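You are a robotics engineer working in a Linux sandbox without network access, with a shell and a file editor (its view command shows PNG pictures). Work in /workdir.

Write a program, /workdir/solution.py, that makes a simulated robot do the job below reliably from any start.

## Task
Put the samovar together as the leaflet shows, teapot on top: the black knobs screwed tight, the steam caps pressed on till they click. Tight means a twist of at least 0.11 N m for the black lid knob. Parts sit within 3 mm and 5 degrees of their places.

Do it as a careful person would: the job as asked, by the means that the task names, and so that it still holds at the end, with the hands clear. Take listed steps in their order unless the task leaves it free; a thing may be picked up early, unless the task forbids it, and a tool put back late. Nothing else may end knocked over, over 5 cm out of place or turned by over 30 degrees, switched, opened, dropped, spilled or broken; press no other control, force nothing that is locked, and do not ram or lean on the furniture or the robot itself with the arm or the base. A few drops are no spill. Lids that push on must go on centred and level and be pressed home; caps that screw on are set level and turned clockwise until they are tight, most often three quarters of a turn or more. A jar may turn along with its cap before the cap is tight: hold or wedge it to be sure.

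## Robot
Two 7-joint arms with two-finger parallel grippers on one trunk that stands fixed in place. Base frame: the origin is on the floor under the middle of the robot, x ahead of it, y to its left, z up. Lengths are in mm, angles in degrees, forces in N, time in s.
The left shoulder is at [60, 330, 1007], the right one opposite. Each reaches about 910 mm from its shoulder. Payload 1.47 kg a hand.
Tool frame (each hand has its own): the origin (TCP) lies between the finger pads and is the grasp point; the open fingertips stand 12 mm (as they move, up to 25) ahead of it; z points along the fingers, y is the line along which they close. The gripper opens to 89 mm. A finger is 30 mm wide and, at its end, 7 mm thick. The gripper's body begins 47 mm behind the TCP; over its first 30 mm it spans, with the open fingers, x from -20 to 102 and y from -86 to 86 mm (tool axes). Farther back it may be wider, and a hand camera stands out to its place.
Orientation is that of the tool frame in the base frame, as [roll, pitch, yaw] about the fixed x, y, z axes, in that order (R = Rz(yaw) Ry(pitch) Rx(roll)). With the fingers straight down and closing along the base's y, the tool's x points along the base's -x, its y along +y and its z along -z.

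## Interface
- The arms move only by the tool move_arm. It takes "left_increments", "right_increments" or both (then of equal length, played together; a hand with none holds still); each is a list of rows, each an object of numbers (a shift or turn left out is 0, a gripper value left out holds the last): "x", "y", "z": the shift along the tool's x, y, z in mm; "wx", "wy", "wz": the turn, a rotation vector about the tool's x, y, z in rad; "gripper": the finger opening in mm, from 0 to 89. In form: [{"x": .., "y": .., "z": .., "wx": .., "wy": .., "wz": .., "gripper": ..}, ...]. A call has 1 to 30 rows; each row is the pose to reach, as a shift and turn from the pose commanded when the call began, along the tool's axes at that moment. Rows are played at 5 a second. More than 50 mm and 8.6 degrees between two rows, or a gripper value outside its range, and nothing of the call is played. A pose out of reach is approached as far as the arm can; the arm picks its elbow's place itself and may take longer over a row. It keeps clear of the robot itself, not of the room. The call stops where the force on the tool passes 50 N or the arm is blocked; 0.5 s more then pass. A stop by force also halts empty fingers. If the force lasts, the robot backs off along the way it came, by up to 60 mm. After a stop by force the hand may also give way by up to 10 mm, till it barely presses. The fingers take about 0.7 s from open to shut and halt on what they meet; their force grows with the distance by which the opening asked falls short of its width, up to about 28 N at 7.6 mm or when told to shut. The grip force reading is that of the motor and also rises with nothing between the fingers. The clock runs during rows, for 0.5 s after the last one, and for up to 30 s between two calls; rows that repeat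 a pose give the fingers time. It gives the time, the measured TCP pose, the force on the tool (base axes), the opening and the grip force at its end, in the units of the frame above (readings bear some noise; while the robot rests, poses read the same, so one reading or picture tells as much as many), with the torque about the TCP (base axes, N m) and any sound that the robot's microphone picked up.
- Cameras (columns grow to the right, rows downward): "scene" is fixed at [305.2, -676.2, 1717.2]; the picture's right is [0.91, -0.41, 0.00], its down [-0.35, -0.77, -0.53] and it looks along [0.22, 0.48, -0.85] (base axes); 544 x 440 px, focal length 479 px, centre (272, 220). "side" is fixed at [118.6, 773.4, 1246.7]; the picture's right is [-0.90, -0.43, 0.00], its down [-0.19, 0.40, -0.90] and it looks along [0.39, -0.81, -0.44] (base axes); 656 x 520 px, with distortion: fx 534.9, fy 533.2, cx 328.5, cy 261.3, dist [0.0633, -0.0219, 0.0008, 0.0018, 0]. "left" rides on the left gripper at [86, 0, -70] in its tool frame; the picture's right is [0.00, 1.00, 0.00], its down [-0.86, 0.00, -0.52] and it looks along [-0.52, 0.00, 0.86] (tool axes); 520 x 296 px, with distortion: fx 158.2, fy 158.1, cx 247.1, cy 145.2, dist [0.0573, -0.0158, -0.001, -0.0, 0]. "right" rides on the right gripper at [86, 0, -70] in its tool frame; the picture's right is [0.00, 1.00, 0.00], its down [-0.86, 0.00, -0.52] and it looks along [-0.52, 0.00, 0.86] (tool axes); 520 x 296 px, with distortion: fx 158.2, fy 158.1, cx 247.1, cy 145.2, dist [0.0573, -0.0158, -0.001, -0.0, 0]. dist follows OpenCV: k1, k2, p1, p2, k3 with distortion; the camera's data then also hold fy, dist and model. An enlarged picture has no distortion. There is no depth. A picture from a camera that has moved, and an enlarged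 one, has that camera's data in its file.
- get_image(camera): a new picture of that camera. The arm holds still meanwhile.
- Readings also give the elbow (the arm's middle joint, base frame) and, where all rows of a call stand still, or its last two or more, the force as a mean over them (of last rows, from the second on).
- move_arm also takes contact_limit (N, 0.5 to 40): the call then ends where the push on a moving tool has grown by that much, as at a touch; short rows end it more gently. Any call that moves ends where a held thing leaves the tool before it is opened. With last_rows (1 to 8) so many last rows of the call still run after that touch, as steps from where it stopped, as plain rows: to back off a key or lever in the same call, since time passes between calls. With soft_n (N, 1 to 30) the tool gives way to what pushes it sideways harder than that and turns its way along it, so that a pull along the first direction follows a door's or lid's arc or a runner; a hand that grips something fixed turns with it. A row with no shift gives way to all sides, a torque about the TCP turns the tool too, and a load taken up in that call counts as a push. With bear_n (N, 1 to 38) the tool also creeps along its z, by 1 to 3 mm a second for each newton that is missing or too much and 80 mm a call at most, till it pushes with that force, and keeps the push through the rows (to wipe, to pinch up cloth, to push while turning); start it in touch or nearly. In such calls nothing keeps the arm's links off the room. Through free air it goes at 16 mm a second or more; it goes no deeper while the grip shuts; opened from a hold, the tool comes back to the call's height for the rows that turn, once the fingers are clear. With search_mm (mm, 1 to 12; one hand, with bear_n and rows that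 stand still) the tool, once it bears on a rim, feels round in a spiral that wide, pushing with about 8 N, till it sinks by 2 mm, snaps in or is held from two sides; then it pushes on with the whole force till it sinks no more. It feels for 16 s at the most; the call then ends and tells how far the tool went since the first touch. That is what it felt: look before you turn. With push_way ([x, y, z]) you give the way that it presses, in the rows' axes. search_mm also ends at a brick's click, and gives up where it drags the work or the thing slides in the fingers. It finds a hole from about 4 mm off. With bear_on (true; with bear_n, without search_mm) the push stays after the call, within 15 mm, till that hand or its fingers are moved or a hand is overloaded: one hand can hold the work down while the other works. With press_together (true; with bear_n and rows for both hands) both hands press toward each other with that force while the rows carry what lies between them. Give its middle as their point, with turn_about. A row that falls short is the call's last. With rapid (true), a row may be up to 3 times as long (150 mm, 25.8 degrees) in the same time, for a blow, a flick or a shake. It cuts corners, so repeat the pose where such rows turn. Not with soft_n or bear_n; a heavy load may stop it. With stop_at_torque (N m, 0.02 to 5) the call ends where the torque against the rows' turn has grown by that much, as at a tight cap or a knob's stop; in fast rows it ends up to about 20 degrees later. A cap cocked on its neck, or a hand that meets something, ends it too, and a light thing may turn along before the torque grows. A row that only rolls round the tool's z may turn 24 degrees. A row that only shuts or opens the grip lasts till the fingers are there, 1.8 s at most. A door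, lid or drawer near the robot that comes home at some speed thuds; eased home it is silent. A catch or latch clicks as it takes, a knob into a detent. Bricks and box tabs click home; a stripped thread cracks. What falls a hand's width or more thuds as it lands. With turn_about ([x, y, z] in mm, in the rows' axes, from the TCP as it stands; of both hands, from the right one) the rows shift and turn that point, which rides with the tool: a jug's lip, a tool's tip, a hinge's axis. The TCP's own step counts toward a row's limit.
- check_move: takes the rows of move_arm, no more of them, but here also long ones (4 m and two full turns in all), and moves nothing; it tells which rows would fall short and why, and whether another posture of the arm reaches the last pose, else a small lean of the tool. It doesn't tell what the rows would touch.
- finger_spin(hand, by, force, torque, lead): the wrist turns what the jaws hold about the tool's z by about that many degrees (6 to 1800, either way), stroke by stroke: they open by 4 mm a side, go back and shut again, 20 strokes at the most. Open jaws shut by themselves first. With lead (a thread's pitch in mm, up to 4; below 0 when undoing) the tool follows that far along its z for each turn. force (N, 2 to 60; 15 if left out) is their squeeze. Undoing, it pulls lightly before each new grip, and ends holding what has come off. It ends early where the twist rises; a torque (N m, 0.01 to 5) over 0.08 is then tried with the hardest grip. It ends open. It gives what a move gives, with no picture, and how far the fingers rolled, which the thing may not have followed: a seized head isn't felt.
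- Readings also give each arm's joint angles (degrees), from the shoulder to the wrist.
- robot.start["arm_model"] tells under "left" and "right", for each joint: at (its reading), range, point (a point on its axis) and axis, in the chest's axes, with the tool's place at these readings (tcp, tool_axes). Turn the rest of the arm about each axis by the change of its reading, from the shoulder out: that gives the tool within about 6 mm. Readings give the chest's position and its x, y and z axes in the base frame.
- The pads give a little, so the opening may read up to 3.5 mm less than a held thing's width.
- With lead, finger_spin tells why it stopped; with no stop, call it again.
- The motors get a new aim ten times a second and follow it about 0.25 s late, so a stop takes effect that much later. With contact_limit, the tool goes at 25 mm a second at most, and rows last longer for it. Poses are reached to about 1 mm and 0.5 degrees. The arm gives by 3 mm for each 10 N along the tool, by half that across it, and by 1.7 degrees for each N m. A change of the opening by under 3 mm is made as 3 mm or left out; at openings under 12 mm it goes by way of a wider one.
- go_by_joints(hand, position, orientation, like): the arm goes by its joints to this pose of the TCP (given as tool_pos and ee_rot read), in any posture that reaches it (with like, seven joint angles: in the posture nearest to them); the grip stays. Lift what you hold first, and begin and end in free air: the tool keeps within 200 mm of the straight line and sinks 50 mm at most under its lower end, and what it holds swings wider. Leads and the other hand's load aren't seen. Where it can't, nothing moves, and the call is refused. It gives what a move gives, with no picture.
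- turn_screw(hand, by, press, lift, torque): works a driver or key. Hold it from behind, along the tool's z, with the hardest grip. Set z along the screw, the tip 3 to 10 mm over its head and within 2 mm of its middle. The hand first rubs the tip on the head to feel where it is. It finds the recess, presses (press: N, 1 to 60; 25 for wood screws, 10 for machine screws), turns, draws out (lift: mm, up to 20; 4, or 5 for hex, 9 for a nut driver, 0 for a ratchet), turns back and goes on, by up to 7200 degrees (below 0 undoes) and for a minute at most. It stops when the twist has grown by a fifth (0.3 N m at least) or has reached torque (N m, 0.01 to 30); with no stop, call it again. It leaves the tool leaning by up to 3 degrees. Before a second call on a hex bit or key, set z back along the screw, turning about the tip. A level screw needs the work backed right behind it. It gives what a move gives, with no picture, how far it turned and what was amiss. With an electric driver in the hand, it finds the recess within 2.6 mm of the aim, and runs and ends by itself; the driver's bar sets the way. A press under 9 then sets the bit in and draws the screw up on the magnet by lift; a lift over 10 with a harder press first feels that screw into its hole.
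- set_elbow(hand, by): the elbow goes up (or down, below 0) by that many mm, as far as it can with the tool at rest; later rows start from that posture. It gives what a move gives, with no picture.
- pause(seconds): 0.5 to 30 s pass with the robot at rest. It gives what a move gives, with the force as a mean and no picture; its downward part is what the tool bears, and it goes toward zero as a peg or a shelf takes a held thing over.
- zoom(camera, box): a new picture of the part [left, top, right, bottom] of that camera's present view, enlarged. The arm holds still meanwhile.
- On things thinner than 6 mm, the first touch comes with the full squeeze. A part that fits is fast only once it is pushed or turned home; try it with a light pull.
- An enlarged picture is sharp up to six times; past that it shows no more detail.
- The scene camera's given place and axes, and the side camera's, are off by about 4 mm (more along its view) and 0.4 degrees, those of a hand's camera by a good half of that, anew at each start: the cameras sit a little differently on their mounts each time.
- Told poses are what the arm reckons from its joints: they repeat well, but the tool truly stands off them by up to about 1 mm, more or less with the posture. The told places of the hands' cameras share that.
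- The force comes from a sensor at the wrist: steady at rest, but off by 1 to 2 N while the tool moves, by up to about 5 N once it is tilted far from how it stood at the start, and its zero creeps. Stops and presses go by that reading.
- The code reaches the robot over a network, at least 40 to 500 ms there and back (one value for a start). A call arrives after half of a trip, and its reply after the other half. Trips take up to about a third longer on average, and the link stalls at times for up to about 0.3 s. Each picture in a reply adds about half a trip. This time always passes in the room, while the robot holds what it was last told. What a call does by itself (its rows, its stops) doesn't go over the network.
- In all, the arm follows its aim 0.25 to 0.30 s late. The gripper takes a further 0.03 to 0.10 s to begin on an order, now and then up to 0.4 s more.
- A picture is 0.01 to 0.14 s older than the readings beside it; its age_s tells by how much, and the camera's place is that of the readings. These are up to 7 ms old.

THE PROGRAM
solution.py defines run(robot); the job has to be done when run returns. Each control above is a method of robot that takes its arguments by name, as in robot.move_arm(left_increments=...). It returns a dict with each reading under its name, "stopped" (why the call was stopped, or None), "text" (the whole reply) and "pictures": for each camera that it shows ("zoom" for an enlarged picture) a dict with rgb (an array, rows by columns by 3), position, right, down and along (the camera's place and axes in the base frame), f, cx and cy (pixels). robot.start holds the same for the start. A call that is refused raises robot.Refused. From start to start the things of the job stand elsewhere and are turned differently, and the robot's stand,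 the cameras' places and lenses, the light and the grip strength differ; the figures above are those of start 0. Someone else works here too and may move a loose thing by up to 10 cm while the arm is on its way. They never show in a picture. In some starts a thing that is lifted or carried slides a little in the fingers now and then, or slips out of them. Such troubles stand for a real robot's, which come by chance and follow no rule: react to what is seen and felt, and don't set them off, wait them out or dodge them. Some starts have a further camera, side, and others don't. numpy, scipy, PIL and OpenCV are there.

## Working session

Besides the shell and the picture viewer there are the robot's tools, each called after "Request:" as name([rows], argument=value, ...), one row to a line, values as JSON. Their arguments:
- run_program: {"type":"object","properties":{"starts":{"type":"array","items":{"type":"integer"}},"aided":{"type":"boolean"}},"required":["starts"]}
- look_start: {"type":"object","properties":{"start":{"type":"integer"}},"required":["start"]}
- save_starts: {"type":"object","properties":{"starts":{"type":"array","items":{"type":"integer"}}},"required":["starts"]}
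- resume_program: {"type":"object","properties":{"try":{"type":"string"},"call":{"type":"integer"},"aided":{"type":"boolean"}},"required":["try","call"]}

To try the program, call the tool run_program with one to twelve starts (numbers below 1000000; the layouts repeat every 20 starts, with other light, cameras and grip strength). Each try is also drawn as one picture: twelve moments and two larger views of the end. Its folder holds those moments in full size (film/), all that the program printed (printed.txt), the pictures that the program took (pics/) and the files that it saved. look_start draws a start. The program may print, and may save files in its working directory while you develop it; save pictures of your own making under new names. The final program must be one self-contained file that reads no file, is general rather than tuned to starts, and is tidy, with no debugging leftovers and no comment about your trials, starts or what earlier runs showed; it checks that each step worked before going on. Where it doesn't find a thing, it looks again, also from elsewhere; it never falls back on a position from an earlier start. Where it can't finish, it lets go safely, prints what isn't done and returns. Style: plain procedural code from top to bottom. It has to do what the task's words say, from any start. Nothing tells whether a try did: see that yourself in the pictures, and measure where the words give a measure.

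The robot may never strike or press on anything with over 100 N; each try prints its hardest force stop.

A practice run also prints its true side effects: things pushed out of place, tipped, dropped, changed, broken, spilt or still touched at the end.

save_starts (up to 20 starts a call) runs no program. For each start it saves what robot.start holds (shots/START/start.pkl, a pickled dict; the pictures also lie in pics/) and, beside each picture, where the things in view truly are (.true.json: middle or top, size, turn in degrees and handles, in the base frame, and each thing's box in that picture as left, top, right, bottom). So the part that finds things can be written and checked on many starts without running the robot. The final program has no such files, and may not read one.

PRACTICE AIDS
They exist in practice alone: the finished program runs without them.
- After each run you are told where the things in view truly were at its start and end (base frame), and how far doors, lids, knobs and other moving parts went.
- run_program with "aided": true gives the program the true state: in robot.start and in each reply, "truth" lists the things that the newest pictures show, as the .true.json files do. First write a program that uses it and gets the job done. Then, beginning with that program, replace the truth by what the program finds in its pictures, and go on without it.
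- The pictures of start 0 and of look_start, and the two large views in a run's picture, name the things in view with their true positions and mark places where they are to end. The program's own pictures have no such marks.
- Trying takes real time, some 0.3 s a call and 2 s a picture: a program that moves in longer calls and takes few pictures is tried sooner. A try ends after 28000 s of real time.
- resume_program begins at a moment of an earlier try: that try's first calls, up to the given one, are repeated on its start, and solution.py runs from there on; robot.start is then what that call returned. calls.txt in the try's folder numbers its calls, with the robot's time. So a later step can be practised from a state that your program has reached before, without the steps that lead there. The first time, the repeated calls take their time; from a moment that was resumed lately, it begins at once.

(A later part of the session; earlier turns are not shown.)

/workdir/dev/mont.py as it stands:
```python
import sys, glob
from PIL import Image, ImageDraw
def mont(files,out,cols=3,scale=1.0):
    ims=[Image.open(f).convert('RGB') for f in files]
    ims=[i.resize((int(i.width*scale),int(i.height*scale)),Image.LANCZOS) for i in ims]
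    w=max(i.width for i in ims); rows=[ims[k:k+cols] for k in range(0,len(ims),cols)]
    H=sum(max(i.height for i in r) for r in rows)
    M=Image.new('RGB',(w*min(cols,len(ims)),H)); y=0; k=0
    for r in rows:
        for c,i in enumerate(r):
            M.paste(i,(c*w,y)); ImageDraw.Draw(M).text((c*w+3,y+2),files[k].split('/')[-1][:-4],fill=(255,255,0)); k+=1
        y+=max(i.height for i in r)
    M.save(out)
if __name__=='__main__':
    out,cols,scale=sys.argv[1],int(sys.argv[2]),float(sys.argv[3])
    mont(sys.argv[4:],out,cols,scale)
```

Request:
run_program(starts=[20,21,22,23,24,25,26,27,29,30,31,33], aided=true)

```text
start 20: the program ran to its end; ended at 0 s after 0 calls; force stops 0; side effects: none; picture: runs/018_start20/film.png
truly, at the start (base frame, mm): ash pan middle [677.0, -276.0, 749.0], turned 72.0 degrees; samovar tap plug middle [504.0, 86.0, 769.0], turned 126.0 degrees; copper fire tube middle [814.0, 159.0, 812.0], turned 115.0 degrees; charcoal basket middle [776.0, 19.0, 796.0], turned -9.0 degrees; brass samovar lid middle [647.0, 170.0, 755.0], turned -104.0 degrees; brass teapot crown middle [586.0, 333.0, 765.0], turned -65.0 degrees; green teapot middle [503.0, -442.0, 771.0], turned -6.0 degrees; tea strainer middle [537.0, -336.0, 762.0], turned -159.0 degrees; green teapot lid middle [562.0, -548.0, 755.0], turned 47.0 degrees; black lid knob middle [423.0, -130.0, 753.0], turned -43.0 degrees; black lid knob middle [478.0, 157.0, 753.0], turned -10.0 degrees; copper steam cap middle [456.0, 403.0, 748.0], turned 154.0 degrees; copper steam cap middle [460.0, 338.0, 748.0], turned -59.0 degrees
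truly, at the end (base frame, mm): ash pan middle [677.0, -276.0, 749.0], turned 72.0 degrees; samovar tap plug middle [504.0, 86.0, 769.0], turned 126.0 degrees; copper fire tube middle [814.0, 159.0, 812.0], turned 115.0 degrees; charcoal basket middle [776.0, 19.0, 796.0], turned -9.0 degrees; brass samovar lid middle [647.0, 170.0, 755.0], turned -104.0 degrees; brass teapot crown middle [586.0, 333.0, 765.0], turned -65.0 degrees; green teapot middle [503.0, -442.0, 771.0], turned -6.0 degrees; tea strainer middle [537.0, -336.0, 762.0], turned -159.0 degrees; green teapot lid middle [562.0, -548.0, 755.0], turned 47.0 degrees; black lid knob middle [423.0, -130.0, 753.0], turned -43.0 degrees; black lid knob middle [478.0, 157.0, 753.0], turned -10.0 degrees; copper steam cap middle [456.0, 403.0, 748.0], turned 154.0 degrees; copper steam cap middle [460.0, 338.0, 748.0], turned -59.0 degrees
ERROR IndexError('list index out of range')

start 21: the program ran to its end; ended at 883 s after 366 calls; force stops 0; side effects: sv vent1 is still touched; picture: runs/018_start21/film.png
truly, at the start (base frame, mm): ash pan middle [585.0, -435.0, 749.0], turned 107.0 degrees; samovar tap plug middle [666.0, -87.0, 769.0], turned 86.0 degrees; copper fire tube middle [708.0, 126.0, 812.0], turned -171.0 degrees; charcoal basket middle [453.0, 340.0, 796.0], turned 76.0 degrees; brass samovar lid middle [467.0, 156.0, 755.0], turned 74.0 degrees; brass teapot crown middle [648.0, 386.0, 765.0], turned -127.0 degrees; green teapot middle [466.0, -313.0, 771.0], turned -102.0 degrees; tea strainer middle [361.0, -502.0, 762.0], turned 40.0 degrees; green teapot lid middle [327.0, -327.0, 755.0], turned -152.0 degrees; black lid knob middle [397.0, -201.0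, 753.0], turned 180.0 degrees; black lid knob middle [368.0, 24.0, 753.0], turned -179.0 degrees; copper steam cap middle [343.0, 209.0, 748.0], turned -80.0 degrees; copper steam cap middle [380.0, 291.0, 748.0], turned 68.0 degrees; brass samovar boiler middle [508.0, -60.0, 827.0], turned -90.0 degrees
truly, at the end (base frame, mm): ash pan middle [546.0, -94.0, 762.0], turned -90.0 degrees; samovar tap plug middle [666.0, -87.0, 769.0], turned 86.0 degrees; copper fire tube middle [545.0, -60.0, 898.0], turned 166.0 degrees; charcoal basket middle [546.0, -60.0, 926.0], turned -45.0 degrees; brass samovar lid middle [545.0, -60.0, 942.0], turned 91.0 degrees; brass teapot crown middle [648.0, 386.0, 765.0], turned -127.0 degrees; green teapot middle [446.0, -572.0, 771.0], turned -102.0 degrees; tea strainer middle [361.0, -502.0, 762.0], turned 40.0 degrees; green teapot lid middle [327.0, -327.0, 755.0], turned -152.0 degrees; black lid knob middle [545.0, -12.0, 952.0], turned -51.0 degrees; black lid knob middle [547.0, -108.0, 952.0], turned 101.0 degrees; copper steam cap middle [594.0, -59.0, 943.0], turned -14.0 degrees; copper steam cap middle [498.0, -60.0, 949.0], turned -104.0 degrees; brass samovar boiler middle [508.0, -60.0, 827.0], turned -90.0 degrees; samovar leaflet middle [744.0, -390.0, 873.0], turned -90.0 degrees
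SKIP plug no hand can bring it to its place
TROUBLE the samovar is not where it was
SKIP cap the samovar is not where it was
ERROR Trouble('the samovar is not where it was')

start 22: the program ran to its end; ended at 183 s after 91 calls; force stops 0; side effects: none; picture: runs/018_start22/film.png
truly, at the start (base frame, mm): ash pan middle [510.0, -173.0, 749.0], turned -81.0 degrees; samovar tap plug middle [444.0, -397.0, 769.0], turned -26.0 degrees; copper fire tube middle [313.0, 331.0, 812.0], turned -76.0 degrees; charcoal basket middle [681.0, 127.0, 796.0], turned 132.0 degrees; brass samovar lid middle [507.0, 252.0, 755.0], turned 17.0 degrees; brass teapot crown middle [488.0, 516.0, 765.0], turned -90.0 degrees; green teapot middle [337.0, -267.0, 771.0], turned 0.0 degrees; tea strainer middle [500.0, -328.0, 762.0], turned -82.0 degrees; green teapot lid middle [282.0, -32.0, 755.0], turned -87.0 degrees; black lid knob middle [283.0, 188.0, 753.0], turned -175.0 degrees; black lid knob middle [356.0, 434.0, 753.0], turned 7.0 degrees; copper steam cap middle [395.0, 234.0, 748.0], turned 43.0 degrees; copper steam cap middle [664.0, 315.0, 748.0], turned 50.0 degrees; brass samovar boiler middle [458.0, 40.0, 827.0], turned -90.0 degrees; samovar leaflet middle [694.0, -290.0, 873.0], turned -90.0 degrees
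truly, at the end (base frame, mm): ash pan middle [414.0, -391.0, 749.0], turned -91.0 degrees; samovar tap plug middle [387.0, 40.0, 845.0], turned 89.0 degrees; copper fire tube middle [313.0, 331.0, 812.0], turned -76.0 degrees; charcoal basket middle [681.0, 127.0, 796.0], turned 132.0 degrees; brass samovar lid middle [507.0, 252.0, 755.0], turned 17.0 degrees; brass teapot crown middle [488.0, 516.0, 765.0], turned -90.0 degrees; green teapot middle [337.0, -267.0, 771.0], turned 0.0 degrees; tea strainer middle [500.0, -328.0, 762.0], turned -82.0 degrees; green teapot lid middle [282.0, -32.0, 755.0], turned -87.0 degrees; black lid knob middle [283.0, 188.0, 753.0], turned -175.0 degrees; black lid knob middle [356.0, 434.0, 753.0], turned 7.0 degrees; copper steam cap middle [395.0, 234.0, 748.0], turned 43.0 degrees; copper steam cap middle [664.0, 315.0, 748.0], turned 50.0 degrees; samovar leaflet middle [694.0, -290.0, 873.0], turned -90.0 degrees; foil-wrapped kebab middle [285.0, -850.0, 755.0], turned -6.0 degrees
TROUBLE the right hand did not arrive: it fell short
ERROR KeyError('foil-wrapped kebab')

start 23: the program ran to its end; ended at 722 s after 450 calls; force stops 0; side effects: sv crown is still touched; picture: runs/018_start23/film.png
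truly, at the start (base frame, mm): ash pan middle [480.0, -336.0, 749.0], turned 170.0 degrees; samovar tap plug middle [502.0, -451.0, 769.0], turned 29.0 degrees; copper fire tube middle [525.0, 389.0, 812.0], turned -17.0 degrees; charcoal basket middle [669.0, 134.0, 796.0], turned 70.0 degrees; brass samovar lid middle [356.0, 197.0, 755.0], turned -88.0 degrees; brass teapot crown middle [621.0, 290.0, 765.0], turned 11.0 degrees; green teapot middle [306.0, -420.0, 771.0], turned 40.0 degrees; tea strainer middle [441.0, -520.0, 762.0], turned -7.0 degrees; green teapot lid middle [299.0, -101.0, 755.0], turned -2.0 degrees; black lid knob middle [664.0, 64.0, 753.0], turned -133.0 degrees; black lid knob middle [573.0, 194.0, 753.0], turned 113.0 degrees; copper steam cap middle [601.0, 365.0, 748.0], turned -99.0 degrees; copper steam cap middle [272.0, 35.0, 748.0], turned 14.0 degrees; brass samovar boiler middle [458.0, -60.0, 827.0], turned -90.0 degrees; samovar leaflet middle [694.0, -390.0, 873.0], turned -90.0 degrees
truly, at the end (base frame, mm): ash pan middle [496.0, -93.0, 762.0], turned -89.0 degrees; samovar tap plug middle [388.0, -57.0, 845.0], turned -89.0 degrees; copper fire tube middle [496.0, -55.0, 882.0], turned 0.0 degrees; charcoal basket middle [495.0, -55.0, 911.0], turned 105.0 degrees; brass samovar lid middle [495.0, -56.0, 923.0], turned 91.0 degrees; brass teapot crown middle [460.0, -55.0, 1005.0], turned 0.0 degrees; green teapot middle [306.0, -420.0, 771.0], turned 40.0 degrees; tea strainer middle [441.0, -520.0, 762.0], turned -7.0 degrees; green teapot lid middle [299.0, -101.0, 755.0], turned -2.0 degrees; black lid knob middle [495.0, -8.0, 933.0], turned -127.0 degrees; black lid knob middle [533.0, 278.0, 753.0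], turned -67.0 degrees; copper steam cap middle [543.0, -55.0, 927.0], turned -15.0 degrees; copper steam cap middle [447.0, -56.0, 927.0], turned -179.0 degrees; brass samovar boiler middle [459.0, -56.0, 827.0], turned -89.0 degrees
TROUBLE it is not where it was
TROUBLE it is not where it was
TROUBLE it is not where it was
TROUBLE it is not where it was
TROUBLE it is not where it was
TROUBLE it is not where it was
TROUBLE it is not where it was
TROUBLE it is not where it was
TROUBLE it does not slide home
SKIP crown it does not slide home
ERROR Trouble('it does not slide home')

start 24: the program ran to its end; ended at 820 s after 431 calls; force stops 0; side effects: none; picture: runs/018_start24/film.png
truly, at the start (base frame, mm): ash pan middle [549.0, -111.0, 749.0], turned -62.0 degrees; samovar tap plug middle [317.0, 36.0, 769.0], turned 50.0 degrees; copper fire tube middle [604.0, 305.0, 812.0], turned -66.0 degrees; charcoal basket middle [604.0, 226.0, 796.0], turned 1.0 degrees; brass samovar lid middle [395.0, 288.0, 755.0], turned 93.0 degrees; brass teapot crown middle [486.0, 505.0, 765.0], turned -2.0 degrees; green teapot middle [502.0, -341.0, 771.0], turned -153.0 degrees; tea strainer middle [328.0, -178.0, 762.0], turned 160.0 degrees; green teapot lid middle [689.0, 116.0, 755.0], turned -114.0 degrees; black lid knob middle [573.0, 405.0, 753.0], turned 10.0 degrees; black lid knob middle [297.0, -82.0, 753.0], turned -18.0 degrees; copper steam cap middle [326.0, 434.0, 748.0], turned 135.0 degrees; copper steam cap middle [341.0, 145.0, 748.0], turned 19.0 degrees; brass samovar boiler middle [508.0, 90.0, 827.0], turned -90.0 degrees; samovar leaflet middle [731.0, -274.0, 873.0], turned -91.0 degrees
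truly, at the end (base frame, mm): ash pan middle [545.0, 56.0, 762.0], turned -90.0 degrees; samovar tap plug middle [437.0, 90.0, 845.0], turned 89.0 degrees; copper fire tube middle [545.0, 90.0, 883.0], turned 0.0 degrees; charcoal basket middle [546.0, 90.0, 911.0], turned -15.0 degrees; brass samovar lid middle [545.0, 89.0, 923.0], turned 91.0 degrees; brass teapot crown middle [545.0, 89.0, 963.0], turned 1.0 degrees; green teapot middle [545.0, 89.0, 1005.0], turned -90.0 degrees; tea strainer middle [545.0, 89.0, 1025.0], turned 76.0 degrees; green teapot lid middle [545.0, 88.0, 1055.0], turned 16.0 degrees; black lid knob middle [544.0, 137.0, 933.0], turned 101.0 degrees; black lid knob middle [546.0, 41.0, 933.0], turned -79.0 degrees; copper steam cap middle [593.0, 90.0, 927.0], turned 122.0 degrees; copper steam cap middle [497.0, 88.0, 927.0], turned -179.0 degrees
ALL DONE real 1278

start 25: the program ran to its end; ended at 885 s after 502 calls; force stops 0; side effects: sv pot is still touched; picture: runs/018_start25/film.png
truly, at the start (base frame, mm): ash pan middle [560.0, -260.0, 749.0], turned -96.0 degrees; samovar tap plug middle [356.0, 137.0, 769.0], turned 40.0 degrees; copper fire tube middle [546.0, 332.0, 812.0], turned -97.0 degrees; charcoal basket middle [350.0, 330.0, 796.0], turned -82.0 degrees; brass samovar lid middle [507.0, 205.0, 755.0], turned -115.0 degrees; brass teapot crown middle [524.0, 500.0, 765.0], turned -177.0 degrees; green teapot middle [411.0, -321.0, 771.0], turned -87.0 degrees; tea strainer middle [541.0, -391.0, 762.0], turned -65.0 degrees; green teapot lid middle [320.0, -284.0, 755.0], turned 0.0 degrees; black lid knob middle [362.0, -66.0, 753.0], turned -2.0 degrees; black lid knob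 middle [425.0, 410.0, 753.0], turned -79.0 degrees; copper steam cap middle [313.0, 278.0, 748.0], turned 54.0 degrees; copper steam cap middle [304.0, 385.0, 748.0], turned 11.0 degrees; brass samovar boiler middle [508.0, -10.0, 827.0], turned -90.0 degrees; samovar leaflet middle [722.0, -341.0, 873.0], turned -87.0 degrees
truly, at the end (base frame, mm): ash pan middle [545.0, -44.0, 762.0], turned -90.0 degrees; samovar tap plug middle [437.0, -10.0, 845.0], turned 89.0 degrees; copper fire tube middle [545.0, -10.0, 882.0], turned -60.0 degrees; charcoal basket middle [545.0, -10.0, 911.0], turned 15.0 degrees; brass samovar lid middle [545.0, -9.0, 923.0], turned -93.0 degrees; brass teapot crown middle [545.0, -10.0, 963.0], turned 160.0 degrees; green teapot middle [544.0, -9.0, 1033.0], turned -90.0 degrees; tea strainer middle [441.0, -451.0, 762.0], turned -65.0 degrees; green teapot lid middle [320.0, -284.0, 755.0], turned 0.0 degrees; black lid knob middle [548.0, 39.0, 933.0], turned 17.0 degrees; black lid knob middle [543.0, -57.0, 933.0], turned -83.0 degrees; copper steam cap middle [593.0, -12.0, 927.0], turned -4.0 degrees; copper steam cap middle [497.0, -7.0, 927.0], turned -169.0 degrees; brass samovar boiler middle [508.0, -10.0, 827.0], turned -90.0 degrees
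TROUBLE it is not where it was
TROUBLE it does not slide home
SKIP teapot it does not slide home
ERROR Trouble('it does not slide home')

start 26: the program ran to its end; ended at 284 s after 135 calls; force stops 0; side effects: none; picture: runs/018_start26/film.png
truly, at the start (base frame, mm): ash pan middle [580.0, -234.0, 749.0], turned -89.0 degrees; samovar tap plug middle [508.0, -128.0, 769.0], turned 96.0 degrees; copper fire tube middle [653.0, 217.0, 812.0], turned 113.0 degrees; charcoal basket middle [467.0, 344.0, 796.0], turned 100.0 degrees; brass samovar lid middle [491.0, 223.0, 755.0], turned 1.0 degrees; brass teapot crown middle [591.0, 374.0, 765.0], turned -38.0 degrees; green teapot middle [448.0, -283.0, 771.0], turned 120.0 degrees; tea strainer middle [518.0, -426.0, 762.0], turned 135.0 degrees; green teapot lid middle [347.0, 123.0, 755.0], turned -109.0 degrees; black lid knob middle [378.0, 505.0, 753.0], turned 90.0 degrees; black lid knob middle [471.0, 419.0, 753.0], turned 72.0 degrees; copper steam cap middle [430.0, 455.0, 748.0], turned -94.0 degrees; copper steam cap middle [564.0, 506.0, 748.0], turned -102.0 degrees; brass samovar boiler middle [508.0, 40.0, 827.0], turned -90.0 degrees
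truly, at the end (base frame, mm): ash pan middle [545.0, 6.0, 762.0], turned -90.0 degrees; samovar tap plug middle [438.0, 40.0, 845.0], turned -89.0 degrees; copper fire tube middle [546.0, 41.0, 882.0], turned 0.0 degrees; charcoal basket middle [320.0, 283.0, 760.0], turned 37.0 degrees; brass samovar lid middle [491.0, 223.0, 755.0], turned 1.0 degrees; brass teapot crown middle [591.0, 374.0, 765.0], turned -38.0 degrees; green teapot middle [427.0, -258.0, 771.0], turned 141.0 degrees; tea strainer middle [518.0, -426.0, 762.0], turned 135.0 degrees; green teapot lid middle [347.0, 123.0, 755.0], turned -109.0 degrees; black lid knob middle [378.0, 505.0, 753.0], turned 90.0 degrees; black lid knob middle [603.0, 443.0, 752.0], turned -38.0 degrees; copper steam cap middle [430.0, 455.0, 748.0], turned -94.0 degrees; copper steam cap middle [564.0, 506.0, 748.0], turned -102.0 degrees; brass samovar boiler middle [508.0, 41.0, 827.0], turned -90.0 degrees
TROUBLE the left hand did not arrive: stopped in row 6 (left hand): the held thing left the tool; the commanded pose is now the measured one
SKIP basket the left hand did not arrive: stopped in row 6 (left hand): the held thing left the tool; the commanded pose is now the measured one
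ERROR Trouble('the left hand did not arrive: stopped in row 6 (left hand): the held thing left the tool; the commanded pose is now the measured one')

start 27: the program ran to its end; ended at 346 s after 164 calls; force stops 0; side effects: none; picture: runs/018_start27/film.png
truly, at the start (base frame, mm): ash pan middle [421.0, -353.0, 749.0], turned 92.0 degrees; samovar tap plug middle [345.0, -197.0, 769.0], turned 115.0 degrees; copper fire tube middle [629.0, 64.0, 812.0], turned -144.0 degrees; charcoal basket middle [522.0, 168.0, 796.0], turned 101.0 degrees; brass samovar lid middle [276.0, 212.0, 755.0], turned 158.0 degrees; brass teapot crown middle [396.0, 379.0, 765.0], turned -37.0 degrees; green teapot middle [303.0, -376.0, 771.0], turned 94.0 degrees; tea strainer middle [239.0, -235.0, 762.0], turned 58.0 degrees; green teapot lid middle [476.0, -174.0, 755.0], turned 87.0 degrees; black lid knob middle [401.0, 149.0, 753.0], turned 145.0 degrees; black lid knob middle [219.0, -43.0, 753.0], turned 101.0 degrees; copper steam cap middle [212.0, 357.0, 748.0], turned -174.0 degrees; copper steam cap middle [306.0, 325.0, 748.0], turned 111.0 degrees; brass samovar boiler middle [408.0, -10.0, 827.0], turned -90.0 degrees; samovar leaflet middle [639.0, -339.0, 873.0], turned -91.0 degrees
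truly, at the end (base frame, mm): ash pan middle [445.0, -44.0, 762.0], turned -90.0 degrees; samovar tap plug middle [337.0, -9.0, 845.0], turned 90.0 degrees; copper fire tube middle [446.0, -9.0, 882.0], turned 120.0 degrees; charcoal basket middle [446.0, -9.0, 911.0], turned 1.0 degrees; brass samovar lid middle [276.0, 212.0, 755.0], turned 158.0 degrees; brass teapot crown middle [396.0, 379.0, 765.0], turned -37.0 degrees; green teapot middle [303.0, -376.0, 771.0], turned 94.0 degrees; tea strainer middle [239.0, -235.0, 762.0], turned 58.0 degrees; green teapot lid middle [355.0, -215.0, 755.0], turned -48.0 degrees; black lid knob middle [401.0, 149.0, 753.0], turned 145.0 degrees; black lid knob middle [219.0, -43.0, 753.0], turned 101.0 degrees; copper steam cap middle [212.0, 357.0, 748.0], turned -174.0 degrees; copper steam cap middle [306.0, 325.0, 748.0], turned 111.0 degrees; brass samovar boiler middle [408.0, -9.0, 827.0], turned -90.0 degrees
TROUBLE the right hand did not arrive: it fell short
SKIP lid the right hand did not arrive: it fell short
ERROR Trouble('the right hand did not arrive: it fell short')

start 29: the program ran to its end; ended at 227 s after 93 calls; force stops 0; side effects: sv drawer is still touched; picture: runs/018_start29/film.png
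truly, at the start (base frame, mm): ash pan middle [376.0, -136.0, 749.0], turned 105.0 degrees; samovar tap plug middle [642.0, -379.0, 769.0], turned 168.0 degrees; copper fire tube middle [694.0, 168.0, 812.0], turned -66.0 degrees; charcoal basket middle [793.0, -11.0, 796.0], turned -149.0 degrees; brass samovar lid middle [454.0, 118.0, 755.0], turned -93.0 degrees; brass teapot crown middle [530.0, 358.0, 765.0], turned 175.0 degrees; green teapot middle [518.0, -351.0, 771.0], turned -134.0 degrees; tea strainer middle [607.0, -591.0, 762.0], turned 13.0 degrees; green teapot lid middle [383.0, -360.0, 755.0], turned -71.0 degrees; black lid knob middle [419.0, 271.0, 753.0], turned 169.0 degrees; black lid knob middle [756.0, -90.0, 753.0], turned -148.0 degrees; copper steam cap middle [552.0, 184.0, 748.0], turned 120.0 degrees; copper steam cap middle [652.0, 268.0, 748.0], turned -153.0 degrees; brass samovar boiler middle [558.0, -110.0, 827.0], turned -90.0 degrees
truly, at the end (base frame, mm): ash pan middle [376.0, -137.0, 780.0], turned 105.0 degrees; samovar tap plug middle [487.0, -110.0, 845.0], turned 90.0 degrees; copper fire tube middle [694.0, 168.0, 812.0], turned -66.0 degrees; charcoal basket middle [793.0, -11.0, 796.0], turned -149.0 degrees; brass samovar lid middle [454.0, 118.0, 755.0], turned -93.0 degrees; brass teapot crown middle [530.0, 358.0, 765.0], turned 175.0 degrees; green teapot middle [459.0, -450.0, 771.0], turned -134.0 degrees; tea strainer middle [607.0, -591.0, 762.0], turned 13.0 degrees; green teapot lid middle [383.0, -360.0, 755.0], turned -71.0 degrees; black lid knob middle [419.0, 271.0, 753.0], turned 169.0 degrees; black lid knob middle [756.0, -90.0, 753.0], turned -148.0 degrees; copper steam cap middle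 [552.0, 184.0, 748.0], turned 120.0 degrees; copper steam cap middle [652.0, 268.0, 748.0], turned -153.0 degrees; brass samovar boiler middle [558.0, -110.0, 827.0], turned -90.0 degrees
TROUBLE there is no free way for the right hand
SKIP pan there is no free way for the right hand
ERROR Trouble('there is no free way for the right hand')

start 30: the program ran to its end; ended at 175 s after 126 calls; force stops 0; side effects: sv key is still touched; picture: runs/018_start30/film.png
truly, at the start (base frame, mm): ash pan middle [498.0, -351.0, 749.0], turned -76.0 degrees; samovar tap plug middle [258.0, -134.0, 769.0], turned -92.0 degrees; copper fire tube middle [313.0, 287.0, 812.0], turned -29.0 degrees; charcoal basket middle [295.0, 147.0, 796.0], turned -86.0 degrees; brass samovar lid middle [420.0, 120.0, 755.0], turned -90.0 degrees; brass teapot crown middle [555.0, 344.0, 765.0], turned -156.0 degrees; green teapot middle [332.0, -417.0, 771.0], turned 27.0 degrees; tea strainer middle [508.0, -505.0, 762.0], turned 32.0 degrees; green teapot lid middle [423.0, -214.0, 755.0], turned 66.0 degrees; black lid knob middle [454.0, 220.0, 753.0], turned -111.0 degrees; black lid knob middle [576.0, 194.0, 753.0], turned 98.0 degrees; copper steam cap middle [323.0, 207.0, 748.0], turned -80.0 degrees; copper steam cap middle [317.0, 23.0, 748.0], turned 126.0 degrees; brass samovar boiler middle [458.0, -60.0, 827.0], turned -90.0 degrees; samovar leaflet middle [692.0, -277.0, 873.0], turned -91.0 degrees
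truly, at the end (base frame, mm): ash pan middle [498.0, -351.0, 749.0], turned -76.0 degrees; samovar tap plug middle [389.0, -59.0, 879.0], turned 91.0 degrees; copper fire tube middle [313.0, 287.0, 812.0], turned -29.0 degrees; charcoal basket middle [295.0, 147.0, 796.0], turned -86.0 degrees; brass samovar lid middle [420.0, 120.0, 755.0], turned -90.0 degrees; brass teapot crown middle [555.0, 344.0, 765.0], turned -156.0 degrees; green teapot middle [332.0, -417.0, 771.0], turned 27.0 degrees; tea strainer middle [508.0, -505.0, 762.0], turned 32.0 degrees; green teapot lid middle [423.0, -214.0, 755.0], turned 66.0 degrees; black lid knob middle [454.0, 220.0, 753.0], turned -111.0 degrees; black lid knob middle [576.0, 194.0, 753.0], turned 98.0 degrees; copper steam cap middle [323.0, 207.0, 748.0], turned -80.0 degrees; copper steam cap middle [317.0, 23.0, 748.0], turned 126.0 degrees; brass samovar boiler middle [458.0, -60.0, 827.0], turned -90.0 degrees; samovar leaflet middle [692.0, -277.0, 873.0], turned -91.0 degrees
TROUBLE it does not slide home
SKIP plug it does not slide home
ERROR Trouble('it does not slide home')

start 31: the program ran to its end; ended at 968 s after 449 calls; force stops 0; side effects: none; picture: runs/018_start31/film.png
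truly, at the start (base frame, mm): ash pan middle [383.0, -258.0, 749.0], turned -124.0 degrees; samovar tap plug middle [254.0, -2.0, 769.0], turned 126.0 degrees; copper fire tube middle [422.0, 276.0, 812.0], turned -88.0 degrees; charcoal basket middle [212.0, 149.0, 796.0], turned -51.0 degrees; brass samovar lid middle [300.0, 410.0, 755.0], turned 115.0 degrees; brass teapot crown middle [623.0, 84.0, 765.0], turned -53.0 degrees; green teapot middle [355.0, -444.0, 771.0], turned -75.0 degrees; tea strainer middle [477.0, -526.0, 762.0], turned 0.0 degrees; green teapot lid middle [611.0, -104.0, 755.0], turned 141.0 degrees; black lid knob middle [322.0, 226.0, 753.0], turned -153.0 degrees; black lid knob middle [391.0, 199.0, 753.0], turned -54.0 degrees; copper steam cap middle [214.0, -152.0, 748.0], turned -51.0 degrees; copper steam cap middle [530.0, 131.0, 748.0], turned 77.0 degrees; brass samovar boiler middle [408.0, -60.0, 827.0], turned -90.0 degrees; samovar leaflet middle [646.0, -410.0, 873.0], turned -89.0 degrees
truly, at the end (base frame, mm): ash pan middle [446.0, -92.0, 762.0], turned -90.0 degrees; samovar tap plug middle [337.0, -58.0, 845.0], turned 89.0 degrees; copper fire tube middle [446.0, -57.0, 883.0], turned 0.0 degrees; charcoal basket middle [445.0, -58.0, 911.0], turned 0.0 degrees; brass samovar lid middle [447.0, -58.0, 923.0], turned 90.0 degrees; brass teapot crown middle [447.0, -58.0, 963.0], turned 0.0 degrees; green teapot middle [447.0, -57.0, 1005.0], turned -90.0 degrees; tea strainer middle [447.0, -57.0, 1025.0], turned 45.0 degrees; green teapot lid middle [447.0, -57.0, 1055.0], turned -102.0 degrees; black lid knob middle [446.0, -10.0, 933.0], turned 8.0 degrees; black lid knob middle [447.0, -106.0, 933.0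], turned -81.0 degrees; copper steam cap middle [495.0, -57.0, 927.0], turned -15.0 degrees; copper steam cap middle [399.0, -58.0, 927.0], turned 148.0 degrees
TROUBLE it is not where it was
ALL DONE real 1412

start 33: the program ran to its end; ended at 210 s after 97 calls; force stops 0; side effects: sv drawer is still touched; picture: runs/018_start33/film.png
truly, at the start (base frame, mm): ash pan middle [583.0, -144.0, 749.0], turned 86.0 degrees; samovar tap plug middle [394.0, 167.0, 769.0], turned 162.0 degrees; copper fire tube middle [788.0, 40.0, 812.0], turned 157.0 degrees; charcoal basket middle [730.0, 116.0, 796.0], turned -15.0 degrees; brass samovar lid middle [457.0, 335.0, 755.0], turned -79.0 degrees; brass teapot crown middle [787.0, 333.0, 765.0], turned -112.0 degrees; green teapot middle [449.0, -248.0, 771.0], turned 167.0 degrees; tea strainer middle [559.0, -368.0, 762.0], turned 34.0 degrees; green teapot lid middle [375.0, 1.0, 755.0], turned 162.0 degrees; black lid knob middle [442.0, -160.0, 753.0], turned -9.0 degrees; black lid knob middle [364.0, -118.0, 753.0], turned 132.0 degrees; copper steam cap middle [453.0, 199.0, 748.0], turned -113.0 degrees; copper steam cap middle [710.0, 167.0, 748.0], turned 80.0 degrees; brass samovar boiler middle [558.0, 40.0, 827.0], turned -90.0 degrees; samovar leaflet middle [781.0, -288.0, 873.0], turned -89.0 degrees
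truly, at the end (base frame, mm): ash pan middle [436.0, -388.0, 779.0], turned -90.0 degrees; samovar tap plug middle [487.0, 41.0, 845.0], turned -90.0 degrees; copper fire tube middle [788.0, 40.0, 812.0], turned 157.0 degrees; charcoal basket middle [730.0, 116.0, 796.0], turned -15.0 degrees; brass samovar lid middle [457.0, 335.0, 755.0], turned -79.0 degrees; brass teapot crown middle [787.0, 333.0, 765.0], turned -112.0 degrees; green teapot middle [449.0, -248.0, 771.0], turned 167.0 degrees; tea strainer middle [559.0, -368.0, 762.0], turned 34.0 degrees; green teapot lid middle [375.0, 1.0, 755.0], turned 162.0 degrees; black lid knob middle [442.0, -160.0, 753.0], turned -9.0 degrees; black lid knob middle [364.0, -118.0, 753.0], turned 132.0 degrees; copper steam cap middle [453.0, 199.0, 748.0], turned -113.0 degrees; copper steam cap middle [710.0, 167.0, 748.0], turned 80.0 degrees; samovar leaflet middle [781.0, -288.0, 873.0], turned -89.0 degrees; foil-wrapped kebab middle [385.0, -850.0, 755.0], turned -6.0 degrees
TROUBLE there is no free way for the right hand
ERROR KeyError('foil-wrapped kebab')
```

```bash
cd /workdir; echo == 21; grep -n "STEP\|sight\|inspect\|shortfall" runs/018_start21/log.txt | cut -c1-150 | sed -n 5,40p; echo == 22; grep -A1 "STEP 1\|out of reach" runs/018_start22/log.txt | cut -c1-330 | tail -8; echo == 27;  grep "STEP 4\|out of reach" runs/018_start27/log.txt | cut -c1-330; echo == 30; sed -n '/STEP 0/,$p' runs/018_start30/log.txt | cut -c1-150 | head -14
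```

```text
== 21
33:   shortfall 0.2 (0, 0) 4
35:  fit11 #99 inspect pan share 0.77 d[ 0.61 -0.79 -1.16 -0.59 -0.04 -0.51] -> [546.2 -95.1 752.7 | az -90.4 lean 0.6]
39:STEP 2 tube left [706.4 128.0 880.9 | az -51.0 lean 16.0] [544.8 -57.5 951.9 | az -74.8 lean 16.0] real 343
44:  fit14 #111 sight tube share 0.86 d[ 0.78  2.14 -0.32  0.    0.    0.  ] -> [546.3 -57.8 880.7 | az 0.0 lean 0.0]
47:   shortfall 0.3 (0, 0) 4
49:  fit16 #117 inspect tube share 0.84 d[ 0.21 -1.28 -0.65 -0.4  -0.14  0.  ] -> [546.5 -59.1 810.1 | az -74.8 lean 0.4]
53:STEP 3 basket left [452.3 337.1 869.2 | az 76.0 lean 8.0] [544.4 -57.0 984.9 | az -44.8 lean 8.0] real 395
60:  fit19 #129 sight basket share 0.74 d[-0.15  1.03  0.13  0.    0.    0.  ] -> [546.3 -58.0 955.9 | az 0.0 lean 0.0]
64:   shortfall -0.8 (0, 0) 4
66:  fit21 #136 inspect basket share 0.87 d[-0.1  -1.07 -0.1  -0.05 -0.01  0.  ] -> [546.2 -59.1 855.8 | az -44.8 lean 0.1]
70:STEP 4 lid right [467.0 156.0 776.6 | az 44.0 lean 0.0] [546.3 -58.0 945.6 | az 60.2 lean 0.0] real 450
75:  fit24 #150 sight lid share 0.52 d[-0.16 -1.45 -0.61  0.    0.    0.  ] -> [546.2 -59.5 967.5 | az 0.0 lean 0.0]
79:   shortfall -1.7 (0, 0) 4
81:  fit27 #158 inspect lid share 0.85 d[ 0.01 -0.51 -1.04 -0.02 -0.09 -0.37] -> [546.2 -60.0 907.4 | az -0.2 lean 0.1]
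84:STEP 5 knob left [403.1 -204.5 776.4 | az -30.0 lean 0.0] [546.4 -5.0 955.3 | az 89.8 lean 0.0] real 517
89:  fit30 #171 sight knob share 0.72 d[0.36 1.69 0.22 0.   0.   0.38] -> [546.5 -58.3 923.7 | az 0.4 lean 0.0]
92:   shortfall 3.5 (0, 0) 4
101:  fit32 #238 sight knob share 0.56 d[-2.34 -0.22  0.18  0.    0.   -0.86] -> [544.2 -58.5 923.6 | az -0.9 lean 0.0]
103:  fit33 #241 inspect knob share 0.88 d[ 1.81 -0.07  0.13 -0.11  0.03 -0.  ] -> [546.6 -10.6 919.3 | az 89.3 lean 0.1]
108:STEP 6 knob right [375.0 24.1 776.4 | az 1.0 lean 0.0] [543.5 -113.5 955.3 | az -90.7 lean 0.0] real 870
113:  fit36 #254 sight knob share 0.80 d[ 0.45 -1.82 -0.26  0.    0.   -2.46] -> [544.6 -60.3 923.2 | az -2.5 lean 0.0]
116:   shortfall 3.5 (0, 0) 4
125:  fit38 #317 sight knob share 0.61 d[ 1.62  0.33 -0.2   0.    0.   -1.57] -> [546.3 -60.0 923.2 | az -1.6 lean 0.0]
129:  fit39 #321 sight knob share 0.60 d[ 0.27  0.25 -0.27  0.    0.   -0.01] -> [546.5 -59.8 923.2 | az -0.0 lean 0.0]
131:  fit40 #324 inspect knob share 0.92 d[ 0.05  0.35 -0.15 -0.16 -0.13  0.  ] -> [546.7 -107.4 918.5 | az -89.8 lean 0.2]
136:STEP 7 cap right [343.0 209.0 768.1 | az -65.0 lean 0.0] [594.5 -59.6 947.0 | az 0.2 lean 0.0] real 1230
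141:  fit43 #335 sight cap share 0.59 d[-0.45 -0.23  0.64  0.    0.    0.39] -> [546.1 -60.0 924.1 | az 0.4 lean 0.0]
145:   shortfall -0.1 (0, 0) 4
149:  fit46 #344 inspect cap share 0.74 d[ 0.56 -0.03  0.24  0.06 -0.08  0.  ] -> [594.6 -59.6 919.8 | az 0.5 lean 0.1]
154:STEP 8 cap left [383.1 290.6 769.9 | az -7.0 lean 8.0] [495.0 -60.5 948.9 | az -179.5 lean 8.0] real 1281
159:  fit49 #357 sight cap share 0.58 d[ 0.62  1.57 -0.39  0.    0.    0.61] -> [546.7 -58.4 923.1 | az 0.6 lean 0.0]
163:   shortfall 6.1 (0, 0) 4
164:  fit52 #363 sight cap share 0.30 d[ 0.46  0.37 -0.35  0.    0.   -0.71] -> [547.2 -58.1 923.1 | az -0.7 lean 0.0]
== 22
STEP 1 pan right [508.7 -165.1 766.4 | az -81.0 lean 0.0] [413.9 -380.7 766.9 | az -90.5 lean 0.0] real 168
  fit6 #76 locate pan share 0.68 d[-1.06  2.19  0.25  0.    0.    0.4 ] -> [508.9 -170.8 740.2 | az -80.6 lean 0.0]
--
STEP 1 pan right [413.6 -453.8 768.4 | az 89.3 lean 62.0] [494.2 -59.6 781.6 | az 89.5 lean 62.0] real 201
    #89 t182 move_arm right n13 {} p[414.2, -470.7, 810.2] F[0.3, 0.2, 0.1] T[-0.02, 0.01, 0.04] o32.0 g0.1  {'right hand out of reach, approached as far as the arm can': 'row 12 (row 12: joint 1, 7 at its end (1 is at the shoulder); short by 17.0 mm and 0.0 degrees)'}
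TROUBLE the right hand did not arrive: it fell short
== 27
STEP 4 lid right [276.0 212.0 776.6 | az -172.0 lean 0.0] [446.2 -8.6 944.1 | az -60.0 lean 0.0] real 379
    #160 t343 move_arm right n17 {} p[213.0, 54.7, 849.9] F[-0.2, -0.4, -0.6] T[0.05, -0.04, 0.0] o68.0 g0.0  {'right hand out of reach, approached as far as the arm can': 'row 9 (row 9: the arm would meet the other arm; short by 18.0 mm and 0.0 degrees)'}
    #164 t346 move_arm right n2 {} p[212.5, 54.3, 869.1] F[0.1, -0.2, -0.5] T[0.03, 0.0, 0.01] o60.0 g0.0  {'right hand out of reach, approached as far as the arm can': 'row 1 (row 1: the arm would meet the other arm; short by 21.0 mm and 0.0 degrees)'}
== 30
STEP 0 plug left [258.0 -134.0 799.6 | az -2.0 lean 0.0] [387.1 -59.2 872.9 | az 179.5 lean 0.0] real 119
  fit1 #55 locate plug share 0.58 d[-0.11  0.01  0.07  0.    0.    0.06] -> [257.9 -134.0 740.1 | az -91.9 lean 0.0]
    #57 t111 move_arm left n2 {'contact_limit': 3} p[258.1, -133.9, 799.3] F[0.0, 0.0, -0.1] T[0.0, 0.0, 0.01] o52.0 g0.1  
    #58 t112 move_arm left n1 {} p[258.0, -134.0, 799.6] F[-0.01, 0.03, 0.04] T[-0.02, 0.0, 0.0] o35.5 g28.0  
  fit2 #60 check_hold plug share 0.76 d[ 1.    0.14  1.77  0.16 -0.21 -0.8 ] -> [258.8 -133.9 772.0 | az -92.8 lean 0.3]
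  fit3 #63 sight plug share 0.47 d[ 2.42 -1.    0.18  0.    0.    0.  ] -> [389.5 -60.2 832.9 | az 0.0 lean 0.0]
  fit4 #64 check_hold plug share 0.67 d[-1.07 -0.12 -0.03 -0.05  1.97  0.71] -> [385.6 -59.5 851.8 | az 90.2 lean 1.8]
    #66 t127 move_arm left n5 {'contact_limit': 4} p[389.6, -60.6, 898.7] F[0.1, 0.0, -0.6] T[0.0, 0.02, 0.0] o35.5 g27.7 stopped in row 2 (left hand)
  fit5 #67 check_hold plug share 0.69 d[-1.8   0.98  0.46  0.55  2.26  0.16] -> [388.3 -59.7 841.4 | az 89.7 lean 2.1]
   shortfall 27.8 (0, 0) 4
  fit6 #69 sight plug share 0.41 d[0.55 0.74 0.08 0.   0.   0.  ] -> [390.0 -59.4 832.8 | az 0.0 lean 0.0]
  fit7 #70 check_hold plug share 0.66 d[ 0.21  0.04  0.19  0.11 -0.45 -0.68] -> [388.5 -59.4 853.7 | az 89.0 lean 1.7]
    #72 t132 move_arm left n5 {'contact_limit': 4} p[389.2, -59.2, 898.4] F[-0.6, 0.0, -0.1] T[0.0, 0.04, 0.0] o35.5 g27.3 stopped in row 2 (left hand
  fit8 #73 check_hold plug share 0.71 d[-0.89  0.34  0.24  0.37  1.02 -0.15] -> [388.5 -58.5 841.5 | az 89.4 lean 1.4]
```

```bash
cd /workdir; grep -H fit_mount runs/018*/log.txt | cut -c10-140; python dev/mont.py pics/m.png 3 1.2 runs/018_start30/fit00[2-5].jpg runs/018_start21/fit049.jpg runs/018_start21/fit05[0-2].jpg runs/018_start23/fit03[4].jpg
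```

```text
start21/log.txt:  fit_mount 7 views share 0.79 [-0.93 -0.02  2.71  0.21  0.04  0.15] [545.3 -60.3 740.6 | az 0.0 lean 0.0]
start21/log.txt:  fit_mount 7 views share 0.78 [ 0.43  0.41  2.97  0.21 -0.07  0.17] [544.9 -58.7 741.1 | az 0.2 lean 0.0]
start22/log.txt:  fit_mount 7 views share 0.75 [-3.07 -0.47  0.19  0.01  0.08 -0.23] [494.2 39.6 740.4 | az 0.2 lean 0.0]
start22/log.txt:  fit_mount 7 views share 0.81 [-3.11  0.76  0.57 -0.09 -0.49  0.2 ] [495.8 40.9 740.6 | az -0.5 lean 0.0]
start23/log.txt:  fit_mount 7 views share 0.77 [-0.96 -0.81 -0.15  0.08 -0.1   0.33] [494.3 -58.8 740.7 | az -0.2 lean 0.0]
start23/log.txt:  fit_mount 7 views share 0.80 [ 2.53 -0.84  5.6  -0.12 -0.11 -0.16] [494.5 -60.3 739.3 | az 0.1 lean 0.0]
start24/log.txt:  fit_mount 7 views share 0.82 [-0.66 -2.96 -0.68 -0.21  0.18  0.15] [545.0 90.1 740.0 | az 0.1 lean 0.0]
start24/log.txt:  fit_mount 7 views share 0.81 [-1.2   1.06 -3.43 -0.14  0.21  0.16] [545.0 90.4 740.1 | az 0.0 lean 0.0]
start25/log.txt:  fit_mount 7 views share 0.75 [-1.44 -0.69  0.89 -0.    0.04  0.08] [545.2 -9.7 739.2 | az -0.1 lean 0.0]
start25/log.txt:  fit_mount 7 views share 0.83 [ 0.87  0.71 -2.5   0.   -0.09 -0.38] [545.2 -9.9 740.2 | az -0.1 lean 0.0]
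start26/log.txt:  fit_mount 7 views share 0.82 [ 0.99 -0.6   3.15 -0.1   0.1   0.04] [545.0 40.8 740.2 | az -0.2 lean 0.0]
start26/log.txt:  fit_mount 7 views share 0.82 [ 0.06 -0.63  3.25  0.23 -0.03  0.04] [545.8 41.4 739.3 | az 0.1 lean 0.0]
start27/log.txt:  fit_mount 7 views share 0.80 [ 0.31 -2.36  4.97 -0.17 -0.07  0.26] [444.8 -9.6 740.4 | az -0.0 lean 0.0]
start27/log.txt:  fit_mount 7 views share 0.82 [-1.54 -0.94  2.9   0.18 -0.    0.21] [445.2 -9.7 739.5 | az -0.0 lean 0.0]
start29/log.txt:  fit_mount 7 views share 0.76 [-1.14 -2.58  5.01  0.13  0.08  0.09] [595.2 -109.8 740.2 | az 0.2 lean 0.0]
start29/log.txt:  fit_mount 5 views share 0.82 [ 0.99  1.95  5.52  0.03 -0.03  0.09] [594.9 -109.5 740.0 | az 0.0 lean 0.0]
start30/log.txt:  fit_mount 7 views share 0.80 [ 1.37 -1.88  1.96 -0.02  0.16  0.1 ] [494.7 -59.4 739.9 | az 0.1 lean 0.0]
start30/log.txt:  fit_mount 7 views share 0.55 [-0.01 -2.45  4.82 -0.29 -0.01  0.35] [495.0 -60.1 737.8 | az -0.5 lean 0.0]
start31/log.txt:  fit_mount 7 views share 0.81 [-1.98 -0.61  5.08  0.07 -0.18 -0.32] [445.0 -59.8 740.1 | az 0.1 lean 0.0]
start31/log.txt:  fit_mount 7 views share 0.83 [ 0.44  1.32 -3.85  0.18 -0.09  0.08] [445.1 -60.0 739.8 | az -0.0 lean 0.0]
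start33/log.txt:  fit_mount 7 views share 0.81 [ 0.57  1.05  1.76 -0.12  0.09 -0.  ] [595.3 40.2 740.6 | az -0.1 lean 0.0]
start33/log.txt:  fit_mount 7 views share 0.79 [-0.19  0.26 -0.36  0.17 -0.03  0.06] [595.0 40.4 740.2 | az -0.0 lean 0.0]
```

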